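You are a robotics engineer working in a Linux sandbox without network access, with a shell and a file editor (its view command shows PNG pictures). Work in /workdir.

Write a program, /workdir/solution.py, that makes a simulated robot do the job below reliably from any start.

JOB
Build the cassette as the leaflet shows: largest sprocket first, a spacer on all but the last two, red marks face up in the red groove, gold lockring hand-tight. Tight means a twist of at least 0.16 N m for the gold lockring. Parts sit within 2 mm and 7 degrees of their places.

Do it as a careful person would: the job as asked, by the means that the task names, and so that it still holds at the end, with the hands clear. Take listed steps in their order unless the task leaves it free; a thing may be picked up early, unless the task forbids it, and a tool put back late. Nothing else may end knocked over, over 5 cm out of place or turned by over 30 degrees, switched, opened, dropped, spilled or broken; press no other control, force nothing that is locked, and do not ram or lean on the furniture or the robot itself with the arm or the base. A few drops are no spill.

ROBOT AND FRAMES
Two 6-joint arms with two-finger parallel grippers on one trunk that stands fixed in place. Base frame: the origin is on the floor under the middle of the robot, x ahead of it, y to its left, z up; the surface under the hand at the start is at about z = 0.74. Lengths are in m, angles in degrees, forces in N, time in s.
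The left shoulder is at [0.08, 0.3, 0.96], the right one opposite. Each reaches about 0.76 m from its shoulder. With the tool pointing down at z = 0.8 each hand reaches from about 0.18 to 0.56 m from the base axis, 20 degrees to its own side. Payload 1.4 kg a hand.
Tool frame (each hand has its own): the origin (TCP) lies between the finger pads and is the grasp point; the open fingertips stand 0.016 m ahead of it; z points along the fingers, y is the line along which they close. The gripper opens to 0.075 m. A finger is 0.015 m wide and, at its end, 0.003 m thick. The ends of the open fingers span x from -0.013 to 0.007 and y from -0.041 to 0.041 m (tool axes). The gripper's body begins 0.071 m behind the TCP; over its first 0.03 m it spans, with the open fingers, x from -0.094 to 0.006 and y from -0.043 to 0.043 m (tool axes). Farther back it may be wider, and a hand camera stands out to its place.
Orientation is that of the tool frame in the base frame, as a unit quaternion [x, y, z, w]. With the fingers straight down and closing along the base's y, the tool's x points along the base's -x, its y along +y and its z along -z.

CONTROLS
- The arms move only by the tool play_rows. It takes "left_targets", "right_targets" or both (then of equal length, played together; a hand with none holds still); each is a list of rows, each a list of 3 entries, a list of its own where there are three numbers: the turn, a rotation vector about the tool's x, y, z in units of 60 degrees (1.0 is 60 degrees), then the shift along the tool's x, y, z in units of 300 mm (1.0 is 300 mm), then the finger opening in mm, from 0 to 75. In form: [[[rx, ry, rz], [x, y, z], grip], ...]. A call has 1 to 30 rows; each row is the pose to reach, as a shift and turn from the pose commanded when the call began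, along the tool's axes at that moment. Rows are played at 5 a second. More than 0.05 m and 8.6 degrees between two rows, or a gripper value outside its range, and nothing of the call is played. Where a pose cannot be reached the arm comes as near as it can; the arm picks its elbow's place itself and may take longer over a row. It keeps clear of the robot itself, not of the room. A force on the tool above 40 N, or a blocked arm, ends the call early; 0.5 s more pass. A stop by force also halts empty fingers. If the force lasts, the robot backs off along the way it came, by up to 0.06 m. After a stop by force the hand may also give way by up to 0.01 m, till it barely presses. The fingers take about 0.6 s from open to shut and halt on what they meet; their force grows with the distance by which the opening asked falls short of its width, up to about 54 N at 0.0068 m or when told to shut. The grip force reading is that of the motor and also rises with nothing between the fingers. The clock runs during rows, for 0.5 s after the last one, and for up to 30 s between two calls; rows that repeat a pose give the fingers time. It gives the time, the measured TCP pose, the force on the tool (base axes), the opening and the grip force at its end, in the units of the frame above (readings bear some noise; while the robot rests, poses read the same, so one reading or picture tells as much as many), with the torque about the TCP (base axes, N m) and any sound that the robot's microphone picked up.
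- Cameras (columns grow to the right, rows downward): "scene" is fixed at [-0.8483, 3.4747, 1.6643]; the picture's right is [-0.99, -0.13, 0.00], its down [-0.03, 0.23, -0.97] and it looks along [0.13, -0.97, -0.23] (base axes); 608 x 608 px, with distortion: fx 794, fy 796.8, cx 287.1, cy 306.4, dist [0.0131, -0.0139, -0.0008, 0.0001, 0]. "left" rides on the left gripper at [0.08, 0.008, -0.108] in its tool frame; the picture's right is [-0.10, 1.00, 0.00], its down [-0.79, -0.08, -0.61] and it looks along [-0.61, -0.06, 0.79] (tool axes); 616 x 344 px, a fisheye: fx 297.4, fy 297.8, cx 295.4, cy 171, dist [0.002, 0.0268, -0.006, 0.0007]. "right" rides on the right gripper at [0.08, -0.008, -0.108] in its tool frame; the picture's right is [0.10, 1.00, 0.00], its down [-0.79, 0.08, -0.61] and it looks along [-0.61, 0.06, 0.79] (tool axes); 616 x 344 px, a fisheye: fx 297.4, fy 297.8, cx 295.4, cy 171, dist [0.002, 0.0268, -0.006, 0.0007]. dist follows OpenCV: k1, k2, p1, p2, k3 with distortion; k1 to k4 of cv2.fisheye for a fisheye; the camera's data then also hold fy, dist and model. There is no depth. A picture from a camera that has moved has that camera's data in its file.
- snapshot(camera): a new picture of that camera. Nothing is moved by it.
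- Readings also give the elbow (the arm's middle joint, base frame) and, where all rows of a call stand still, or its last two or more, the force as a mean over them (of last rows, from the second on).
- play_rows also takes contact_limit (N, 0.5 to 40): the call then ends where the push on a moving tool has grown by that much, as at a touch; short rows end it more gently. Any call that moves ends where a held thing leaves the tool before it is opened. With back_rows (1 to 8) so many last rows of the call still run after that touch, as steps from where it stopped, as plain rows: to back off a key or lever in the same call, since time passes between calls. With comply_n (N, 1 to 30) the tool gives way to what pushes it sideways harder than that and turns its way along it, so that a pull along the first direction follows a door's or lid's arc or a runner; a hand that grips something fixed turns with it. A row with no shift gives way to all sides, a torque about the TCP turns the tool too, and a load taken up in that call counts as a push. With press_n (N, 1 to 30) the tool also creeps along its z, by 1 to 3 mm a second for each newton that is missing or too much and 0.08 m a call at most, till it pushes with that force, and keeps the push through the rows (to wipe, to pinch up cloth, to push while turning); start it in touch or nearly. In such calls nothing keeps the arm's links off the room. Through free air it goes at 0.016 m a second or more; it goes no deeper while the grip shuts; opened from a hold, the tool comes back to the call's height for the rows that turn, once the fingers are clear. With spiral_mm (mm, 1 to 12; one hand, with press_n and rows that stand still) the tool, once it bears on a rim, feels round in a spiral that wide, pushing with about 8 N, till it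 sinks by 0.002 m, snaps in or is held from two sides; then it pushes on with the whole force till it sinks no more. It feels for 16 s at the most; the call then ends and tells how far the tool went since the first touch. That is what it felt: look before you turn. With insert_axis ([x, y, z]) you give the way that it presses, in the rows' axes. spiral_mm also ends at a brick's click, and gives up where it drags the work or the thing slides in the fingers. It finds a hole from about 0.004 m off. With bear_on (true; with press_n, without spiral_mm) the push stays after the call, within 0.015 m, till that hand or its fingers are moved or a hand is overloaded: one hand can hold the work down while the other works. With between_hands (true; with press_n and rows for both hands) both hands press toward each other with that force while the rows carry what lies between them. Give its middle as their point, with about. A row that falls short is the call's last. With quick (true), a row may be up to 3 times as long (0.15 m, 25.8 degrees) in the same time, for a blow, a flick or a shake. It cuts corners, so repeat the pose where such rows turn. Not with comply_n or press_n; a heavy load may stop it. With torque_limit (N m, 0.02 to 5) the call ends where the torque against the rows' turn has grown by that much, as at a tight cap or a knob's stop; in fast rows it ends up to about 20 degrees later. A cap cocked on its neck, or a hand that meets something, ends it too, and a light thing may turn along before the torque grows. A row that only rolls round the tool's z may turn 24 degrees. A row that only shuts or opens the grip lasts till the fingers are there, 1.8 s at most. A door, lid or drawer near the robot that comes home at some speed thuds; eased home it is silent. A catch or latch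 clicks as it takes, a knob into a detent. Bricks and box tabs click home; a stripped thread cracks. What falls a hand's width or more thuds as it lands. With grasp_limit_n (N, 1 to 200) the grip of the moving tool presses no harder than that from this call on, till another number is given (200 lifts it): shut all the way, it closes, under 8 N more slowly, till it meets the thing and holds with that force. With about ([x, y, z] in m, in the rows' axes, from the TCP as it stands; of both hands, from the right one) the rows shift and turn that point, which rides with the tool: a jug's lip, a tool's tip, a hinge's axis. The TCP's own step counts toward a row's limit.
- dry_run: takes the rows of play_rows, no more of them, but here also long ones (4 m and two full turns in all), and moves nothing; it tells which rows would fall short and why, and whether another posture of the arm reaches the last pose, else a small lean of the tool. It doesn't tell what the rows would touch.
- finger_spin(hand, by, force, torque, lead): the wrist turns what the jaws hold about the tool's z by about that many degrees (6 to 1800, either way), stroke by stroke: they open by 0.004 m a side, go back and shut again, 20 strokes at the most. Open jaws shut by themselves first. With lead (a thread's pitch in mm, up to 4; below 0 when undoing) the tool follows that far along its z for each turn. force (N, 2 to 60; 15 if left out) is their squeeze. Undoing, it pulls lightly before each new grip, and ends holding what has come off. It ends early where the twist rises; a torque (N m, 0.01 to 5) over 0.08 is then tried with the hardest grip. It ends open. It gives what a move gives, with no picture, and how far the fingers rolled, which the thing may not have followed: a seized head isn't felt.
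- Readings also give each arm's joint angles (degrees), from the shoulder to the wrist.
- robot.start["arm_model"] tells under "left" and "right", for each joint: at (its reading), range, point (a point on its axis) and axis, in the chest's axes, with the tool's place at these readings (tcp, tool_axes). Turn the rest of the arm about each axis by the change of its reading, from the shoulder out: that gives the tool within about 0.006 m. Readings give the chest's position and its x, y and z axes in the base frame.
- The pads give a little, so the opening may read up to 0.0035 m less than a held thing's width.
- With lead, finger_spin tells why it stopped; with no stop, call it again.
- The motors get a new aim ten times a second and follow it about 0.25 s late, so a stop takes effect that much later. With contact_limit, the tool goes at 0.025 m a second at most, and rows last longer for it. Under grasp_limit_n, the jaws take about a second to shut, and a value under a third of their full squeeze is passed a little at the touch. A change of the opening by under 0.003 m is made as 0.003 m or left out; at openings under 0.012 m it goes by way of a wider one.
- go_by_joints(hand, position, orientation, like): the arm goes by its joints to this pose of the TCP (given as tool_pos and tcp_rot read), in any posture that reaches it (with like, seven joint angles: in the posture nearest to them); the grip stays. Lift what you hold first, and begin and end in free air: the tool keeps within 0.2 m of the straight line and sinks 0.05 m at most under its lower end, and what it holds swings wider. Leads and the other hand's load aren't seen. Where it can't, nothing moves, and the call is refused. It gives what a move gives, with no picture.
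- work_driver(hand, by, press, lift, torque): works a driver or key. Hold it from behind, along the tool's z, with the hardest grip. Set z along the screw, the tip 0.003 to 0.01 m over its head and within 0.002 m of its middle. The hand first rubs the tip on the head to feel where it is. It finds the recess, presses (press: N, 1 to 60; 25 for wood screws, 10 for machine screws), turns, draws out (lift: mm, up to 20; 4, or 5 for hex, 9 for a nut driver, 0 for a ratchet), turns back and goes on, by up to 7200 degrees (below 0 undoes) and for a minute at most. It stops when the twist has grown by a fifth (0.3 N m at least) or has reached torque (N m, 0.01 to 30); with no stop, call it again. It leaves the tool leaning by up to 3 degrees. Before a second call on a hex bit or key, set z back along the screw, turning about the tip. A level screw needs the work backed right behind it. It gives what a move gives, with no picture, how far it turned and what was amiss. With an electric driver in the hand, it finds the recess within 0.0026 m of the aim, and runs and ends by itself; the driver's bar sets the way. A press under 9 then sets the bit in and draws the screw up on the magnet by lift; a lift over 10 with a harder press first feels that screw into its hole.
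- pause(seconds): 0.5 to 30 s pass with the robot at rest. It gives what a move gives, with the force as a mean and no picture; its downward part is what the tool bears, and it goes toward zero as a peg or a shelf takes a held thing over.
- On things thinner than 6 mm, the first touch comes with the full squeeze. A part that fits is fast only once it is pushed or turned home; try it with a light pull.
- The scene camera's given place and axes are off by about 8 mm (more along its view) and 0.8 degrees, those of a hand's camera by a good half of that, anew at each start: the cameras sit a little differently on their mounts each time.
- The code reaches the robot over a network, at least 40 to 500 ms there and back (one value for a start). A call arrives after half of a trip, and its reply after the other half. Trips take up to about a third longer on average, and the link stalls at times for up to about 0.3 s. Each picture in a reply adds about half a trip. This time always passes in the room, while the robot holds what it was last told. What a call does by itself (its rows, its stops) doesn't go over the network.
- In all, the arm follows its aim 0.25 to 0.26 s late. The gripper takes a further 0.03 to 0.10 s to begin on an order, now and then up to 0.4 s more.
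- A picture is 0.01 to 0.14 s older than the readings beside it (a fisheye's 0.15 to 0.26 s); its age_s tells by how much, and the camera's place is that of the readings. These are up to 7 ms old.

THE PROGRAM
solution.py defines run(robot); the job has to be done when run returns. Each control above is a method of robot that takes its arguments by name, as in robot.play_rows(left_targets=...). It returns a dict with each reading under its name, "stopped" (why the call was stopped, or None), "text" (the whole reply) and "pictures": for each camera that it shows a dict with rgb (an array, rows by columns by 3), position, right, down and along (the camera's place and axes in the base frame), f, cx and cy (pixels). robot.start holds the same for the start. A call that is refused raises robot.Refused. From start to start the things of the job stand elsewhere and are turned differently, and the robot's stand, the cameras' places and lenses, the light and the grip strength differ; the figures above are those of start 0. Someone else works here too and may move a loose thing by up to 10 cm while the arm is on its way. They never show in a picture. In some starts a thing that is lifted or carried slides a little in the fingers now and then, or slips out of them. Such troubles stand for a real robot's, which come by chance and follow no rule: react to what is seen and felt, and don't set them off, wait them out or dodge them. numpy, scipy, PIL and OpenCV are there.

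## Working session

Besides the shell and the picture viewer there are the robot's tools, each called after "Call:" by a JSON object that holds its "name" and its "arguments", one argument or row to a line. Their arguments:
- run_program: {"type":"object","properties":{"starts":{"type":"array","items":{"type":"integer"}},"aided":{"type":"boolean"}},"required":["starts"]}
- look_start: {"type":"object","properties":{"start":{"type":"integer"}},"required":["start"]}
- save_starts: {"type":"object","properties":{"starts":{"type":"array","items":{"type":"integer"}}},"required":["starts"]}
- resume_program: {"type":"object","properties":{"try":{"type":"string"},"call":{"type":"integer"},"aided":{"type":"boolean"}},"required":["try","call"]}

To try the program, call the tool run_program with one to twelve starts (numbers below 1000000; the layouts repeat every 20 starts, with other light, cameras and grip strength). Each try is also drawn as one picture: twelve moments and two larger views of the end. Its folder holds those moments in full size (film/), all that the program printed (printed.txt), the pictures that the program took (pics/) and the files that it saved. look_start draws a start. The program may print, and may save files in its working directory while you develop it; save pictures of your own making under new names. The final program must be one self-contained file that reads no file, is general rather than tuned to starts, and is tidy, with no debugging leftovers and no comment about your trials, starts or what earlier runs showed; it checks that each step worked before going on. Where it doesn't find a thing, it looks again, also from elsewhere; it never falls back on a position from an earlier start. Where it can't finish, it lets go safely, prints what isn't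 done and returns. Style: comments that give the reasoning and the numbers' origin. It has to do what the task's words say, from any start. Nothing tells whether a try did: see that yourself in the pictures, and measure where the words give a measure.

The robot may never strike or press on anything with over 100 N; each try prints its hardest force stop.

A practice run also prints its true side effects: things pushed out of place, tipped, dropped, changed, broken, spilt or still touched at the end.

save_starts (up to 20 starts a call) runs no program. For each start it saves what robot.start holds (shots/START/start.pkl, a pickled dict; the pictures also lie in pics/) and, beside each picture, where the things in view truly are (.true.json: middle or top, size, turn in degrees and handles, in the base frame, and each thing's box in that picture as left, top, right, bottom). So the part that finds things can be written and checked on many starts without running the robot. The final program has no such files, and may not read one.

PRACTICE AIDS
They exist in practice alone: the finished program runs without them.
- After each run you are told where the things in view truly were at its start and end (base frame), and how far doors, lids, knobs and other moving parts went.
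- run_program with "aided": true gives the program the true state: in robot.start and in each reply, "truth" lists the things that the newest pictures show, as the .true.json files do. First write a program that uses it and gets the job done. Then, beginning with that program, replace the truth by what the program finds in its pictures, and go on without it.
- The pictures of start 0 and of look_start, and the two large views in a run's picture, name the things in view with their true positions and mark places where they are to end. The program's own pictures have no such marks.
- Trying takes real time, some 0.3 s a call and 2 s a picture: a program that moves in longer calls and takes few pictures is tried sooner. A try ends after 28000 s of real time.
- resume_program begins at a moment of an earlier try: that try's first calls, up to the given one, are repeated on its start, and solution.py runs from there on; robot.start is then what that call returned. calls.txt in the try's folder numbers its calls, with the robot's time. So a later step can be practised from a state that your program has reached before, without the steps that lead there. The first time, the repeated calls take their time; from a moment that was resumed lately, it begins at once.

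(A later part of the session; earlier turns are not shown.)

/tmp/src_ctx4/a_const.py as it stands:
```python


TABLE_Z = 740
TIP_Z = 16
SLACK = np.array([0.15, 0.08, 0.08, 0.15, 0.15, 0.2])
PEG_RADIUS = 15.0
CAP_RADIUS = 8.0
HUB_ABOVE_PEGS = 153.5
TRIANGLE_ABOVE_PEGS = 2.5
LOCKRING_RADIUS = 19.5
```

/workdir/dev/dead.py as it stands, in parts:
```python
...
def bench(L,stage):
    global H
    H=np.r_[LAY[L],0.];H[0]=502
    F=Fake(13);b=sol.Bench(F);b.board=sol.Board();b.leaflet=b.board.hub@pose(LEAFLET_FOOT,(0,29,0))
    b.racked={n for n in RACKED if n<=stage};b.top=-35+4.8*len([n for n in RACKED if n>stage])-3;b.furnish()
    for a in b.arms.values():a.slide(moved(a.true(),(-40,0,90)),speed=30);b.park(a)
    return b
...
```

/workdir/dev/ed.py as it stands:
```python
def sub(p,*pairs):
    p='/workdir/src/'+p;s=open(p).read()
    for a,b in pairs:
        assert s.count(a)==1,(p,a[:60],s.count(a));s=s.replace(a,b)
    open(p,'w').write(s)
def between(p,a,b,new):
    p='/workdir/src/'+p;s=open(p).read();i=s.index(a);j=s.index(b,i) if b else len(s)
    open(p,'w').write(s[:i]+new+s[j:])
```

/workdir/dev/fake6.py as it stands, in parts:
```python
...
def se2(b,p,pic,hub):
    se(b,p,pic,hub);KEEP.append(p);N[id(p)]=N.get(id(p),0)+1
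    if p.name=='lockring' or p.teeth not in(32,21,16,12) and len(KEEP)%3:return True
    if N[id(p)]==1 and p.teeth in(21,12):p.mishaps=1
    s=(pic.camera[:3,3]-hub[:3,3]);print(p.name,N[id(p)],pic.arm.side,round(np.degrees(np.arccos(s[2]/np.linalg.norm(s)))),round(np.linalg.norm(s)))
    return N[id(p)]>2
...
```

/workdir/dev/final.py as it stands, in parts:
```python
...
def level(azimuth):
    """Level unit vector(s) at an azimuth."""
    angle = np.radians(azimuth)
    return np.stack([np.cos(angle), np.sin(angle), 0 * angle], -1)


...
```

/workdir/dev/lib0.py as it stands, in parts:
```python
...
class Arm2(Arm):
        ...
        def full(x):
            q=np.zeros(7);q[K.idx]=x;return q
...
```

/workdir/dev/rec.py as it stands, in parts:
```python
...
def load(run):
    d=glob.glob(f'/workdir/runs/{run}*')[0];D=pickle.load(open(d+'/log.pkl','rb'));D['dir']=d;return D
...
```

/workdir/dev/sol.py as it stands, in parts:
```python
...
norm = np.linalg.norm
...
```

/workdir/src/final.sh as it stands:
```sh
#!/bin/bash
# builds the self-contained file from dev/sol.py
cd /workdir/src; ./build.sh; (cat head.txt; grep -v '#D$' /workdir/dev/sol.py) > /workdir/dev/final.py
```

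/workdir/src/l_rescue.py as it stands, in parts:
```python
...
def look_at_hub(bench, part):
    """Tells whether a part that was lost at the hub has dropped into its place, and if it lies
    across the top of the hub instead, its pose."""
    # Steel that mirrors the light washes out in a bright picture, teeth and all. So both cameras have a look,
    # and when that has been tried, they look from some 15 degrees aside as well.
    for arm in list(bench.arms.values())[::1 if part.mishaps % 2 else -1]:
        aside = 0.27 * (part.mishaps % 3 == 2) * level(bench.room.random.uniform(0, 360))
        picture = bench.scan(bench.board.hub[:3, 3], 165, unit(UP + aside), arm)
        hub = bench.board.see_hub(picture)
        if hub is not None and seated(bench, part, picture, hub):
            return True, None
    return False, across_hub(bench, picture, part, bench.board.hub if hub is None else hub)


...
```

View /workdir/view/s146.png

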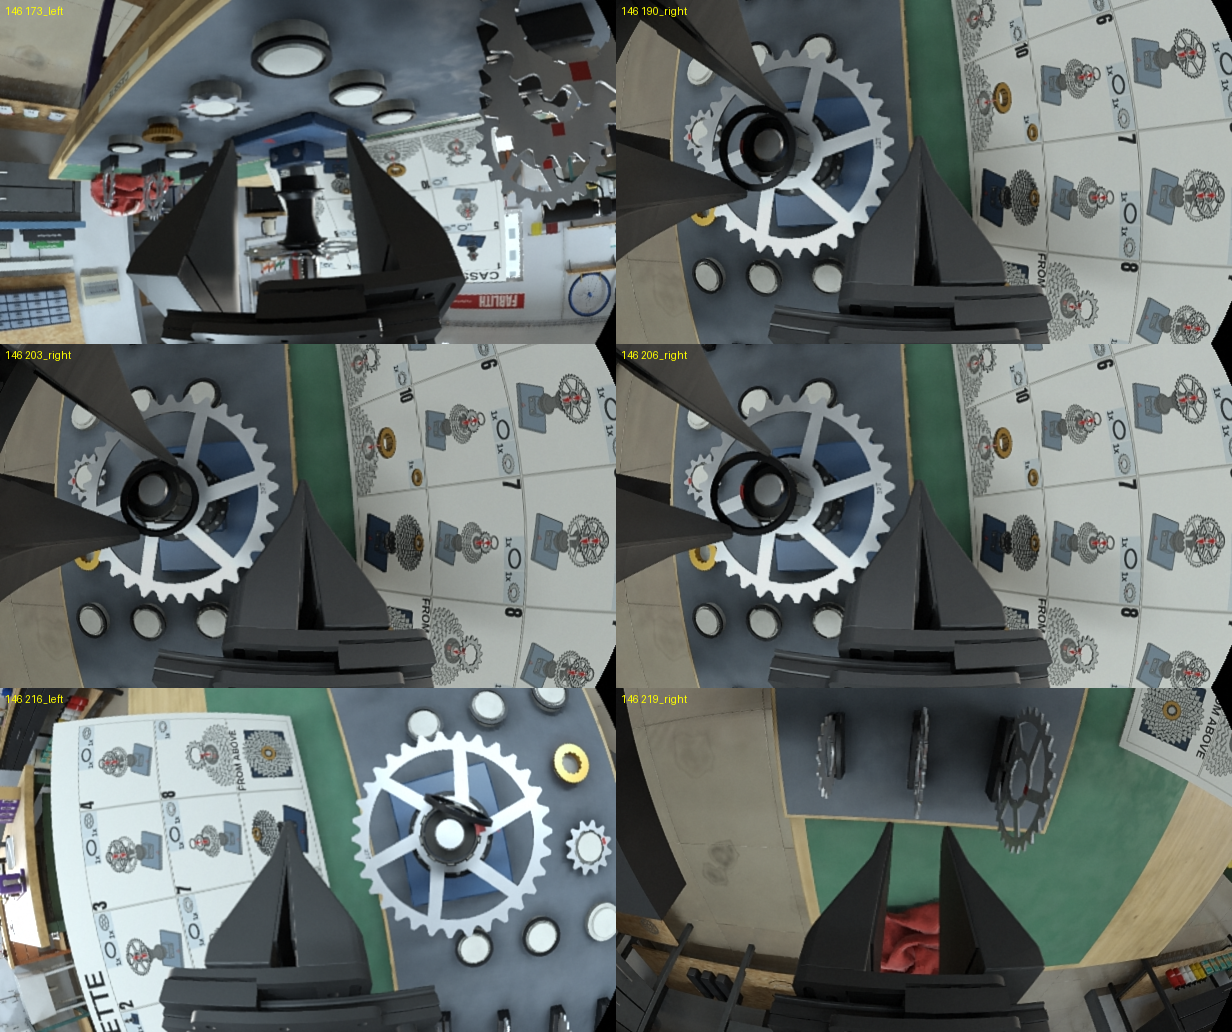

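View /workdir/view/s133c.png

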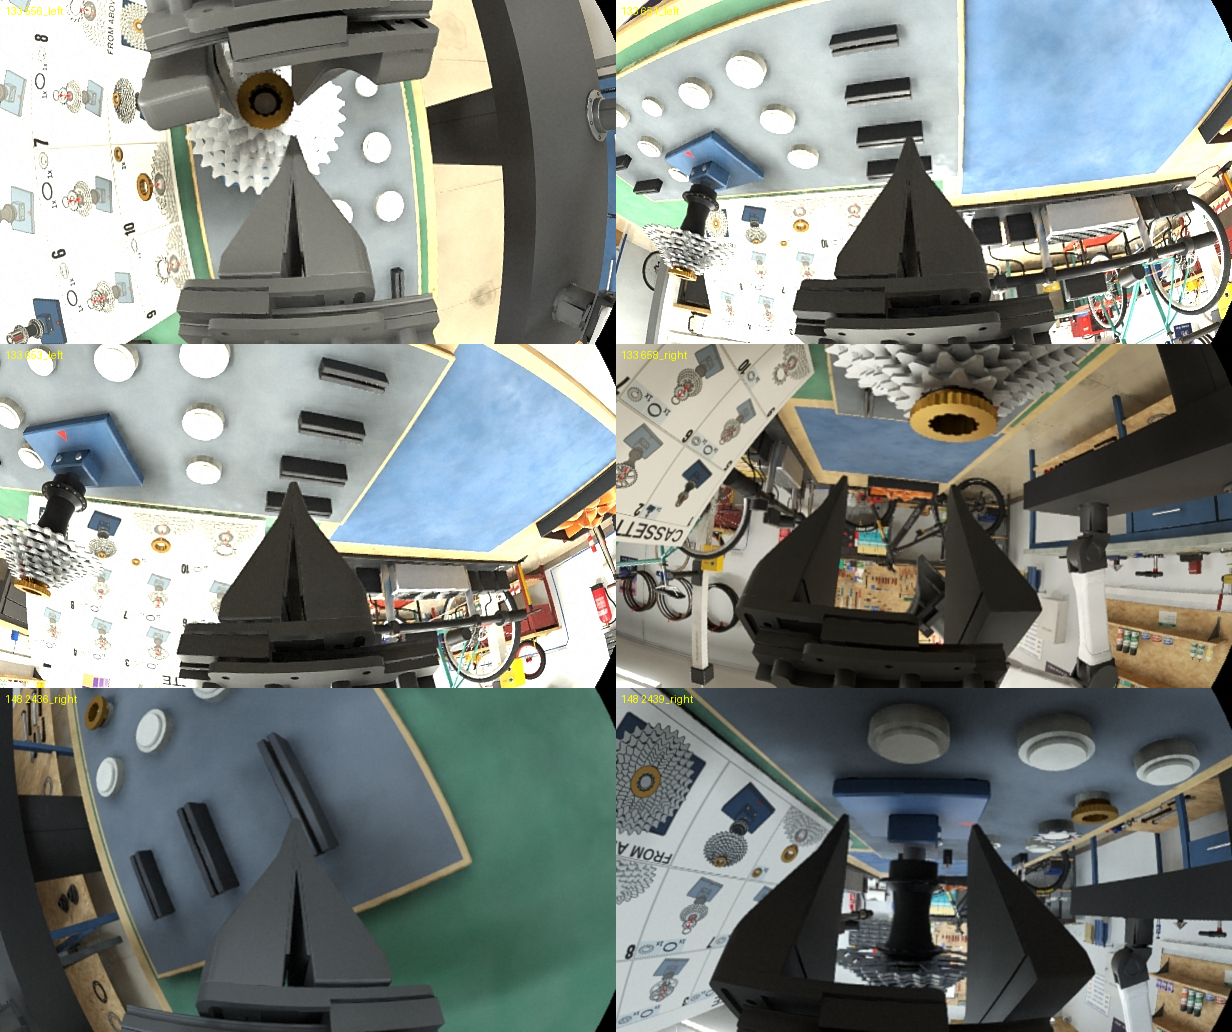

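```bash
cd /workdir; cat > /tmp/m.py <<'E'
import json,numpy as np,cv2
from PIL import Image
def test(run,name,cap,top):
    d=json.load(open(f'runs/{run}/pics/{name}.json'));im=np.array(Image.open(f'runs/{run}/pics/{name}.png').convert('RGB')).astype(np.float32).mean(2)
    R=np.array([d['right'],d['down'],d['along']]).T;eye=1000*np.array(d['position']);f=np.array([d['f'],d['fy']]);c=np.array([d['cx'],d['cy']]);bend=np.r_[d['dist'][::-1],1]
    def proj(P):
        l=(P-eye)@R;o=np.linalg.norm(l[...,:2],axis=-1,keepdims=True);a=np.arctan2(o,l[...,2:]);return c+f*l[...,:2]/o*a*np.polyval(bend,a*a)
    # centre the light cap
    x,y=cap
    for _ in range(4):
        yy,xx=np.mgrid[int(y)-17:int(y)+18,int(x)-17:int(x)+18];w=im[yy,xx]*(np.hypot(xx-x,yy-y)<17);w=w>0.45*w.max();x,y=xx[w].mean(),yy[w].mean()
    fl=(np.array([x,y])-c)/f;b=a=np.linalg.norm(fl)
    for _ in range(6):a=b/np.polyval(bend,a*a)
    ray=R@np.r_[fl/b*np.sin(a),np.cos(a)];hub=eye+ray*(919-eye[2])/ray[2]
    t=np.radians(np.arange(0,360,10))
    def ring(r):
        p=proj(hub+np.c_[r*np.cos(t),r*np.sin(t),np.full(36,top)]).astype(np.float32);return cv2.remap(im,p[None,:,0],p[None,:,1],cv2.INTER_LINEAR)[0]
    dark=np.min([ring(19.3+o) for o in(-1,0,1)],0)
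    print(name,'tilt',round(np.degrees(np.arccos(-ray[2]))),'far',round(np.linalg.norm(hub-eye)),'ratio',round(np.percentile(dark,85)/np.median(ring(22.8)),2),'medians',[int(np.median(ring(r))) for r in(17.3,18.3,19.3,20.3,21.3,22.8)])
test('039_start146','216_left',(450,146),-30.5)
test('039_start146','171_right',(152,146),-30.5)
test('039_start146','187_right',(152,146),-30.5)
E
timeout 60 python /tmp/m.py; grep -n "BODY_LENGTH\|CAP_RADIUS" src/a_const.py | cut -c1-160
```

```text
216_left tilt 5 far 178 ratio 0.73 medians [62, 66, 73, 89, 106, 137]
171_right tilt 16 far 210 ratio 1.56 medians [75, 73, 71, 70, 67, 71]
187_right tilt 20 far 165 ratio 1.46 medians [71, 76, 90, 99, 98, 108]
22:CAP_RADIUS, BODY_LENGTH = 7.7, 35.0                 # the axle's cap is flush with the splined body
```

```bash
cd /workdir; PYTHONPATH=/workdir/dev python - <<'E'
from ed import *
sub('l_rescue.py',('''    for arm in list(bench.arms.values())[::1 if part.mishaps % 2 else -1]:
        aside = 0.27 * (part.mishaps % 3 == 2) * level(bench.room.random.uniform(0, 360))
''','''    # They always do for a spacer on a low stack: from straight above, the dark top of the hub covers its seat.
    aslant = part.mishaps % 3 == 2 or part.name == "spacer" and bench.top < -20
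    for arm in list(bench.arms.values())[::1 if part.mishaps % 2 else -1]:
        aside = 0.27 * aslant * level(bench.room.random.uniform(0, 360))
'''))
E
src/build.sh; src/final.sh; diff dev/solution_039.py dev/final.py; cp dev/final.py solution.py; python dev/names.py solution.py
sed -i 's/and len(KEEP)%3:return True/and p.name!="spacer":return True/' dev/fake6.py
(timeout 200 python dev/fake6.py D > /tmp/D.txt 2>&1) & (timeout 200 python dev/fake6.py A > /tmp/A.txt 2>&1); wait; grep -E "^spacer [23]" /tmp/D.txt | tr '\n' ';'; echo; tail -n 1 /tmp/D.txt; tail -n 1 /tmp/A.txt; grep -nE "#D|say\(|note\(|open\(|pickle|truth|^import|^from" solution.py; wc -l solution.py
```

```text
2112a2113,2114
>     # They always do for a spacer on a low stack: from straight above, the dark top of the hub covers its seat.
>     aslant = part.mishaps % 3 == 2 or part.name == "spacer" and bench.top < -20
2114c2116
<         aside = 0.27 * (part.mishaps % 3 == 2) * level(bench.room.random.uniform(0, 360))
---
>         aside = 0.27 * aslant * level(bench.room.random.uniform(0, 360))
unused globals {'run'}
unused attrs set() methods {'__init__'}
spacer 2 left 15 158;spacer 3 right 15 169;spacer 2 left 14 168;spacer 3 right 16 175;spacer 2 left 16 160;spacer 3 right 15 163;spacer 2 left 0 162;spacer 3 right 1 163;spacer 2 left 2 166;spacer 3 right 1 167;spacer 2 left 1 171;spacer 3 right 1 160;
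The cassette is built and its lockring is tight.
The cassette is built and its lockring is tight.
13:from collections import namedtuple
14:from contextlib import suppress
15:from functools import partial
17:import cv2
18:import numpy as np
19:from scipy.spatial.transform import Rotation
2602 solution.py
```

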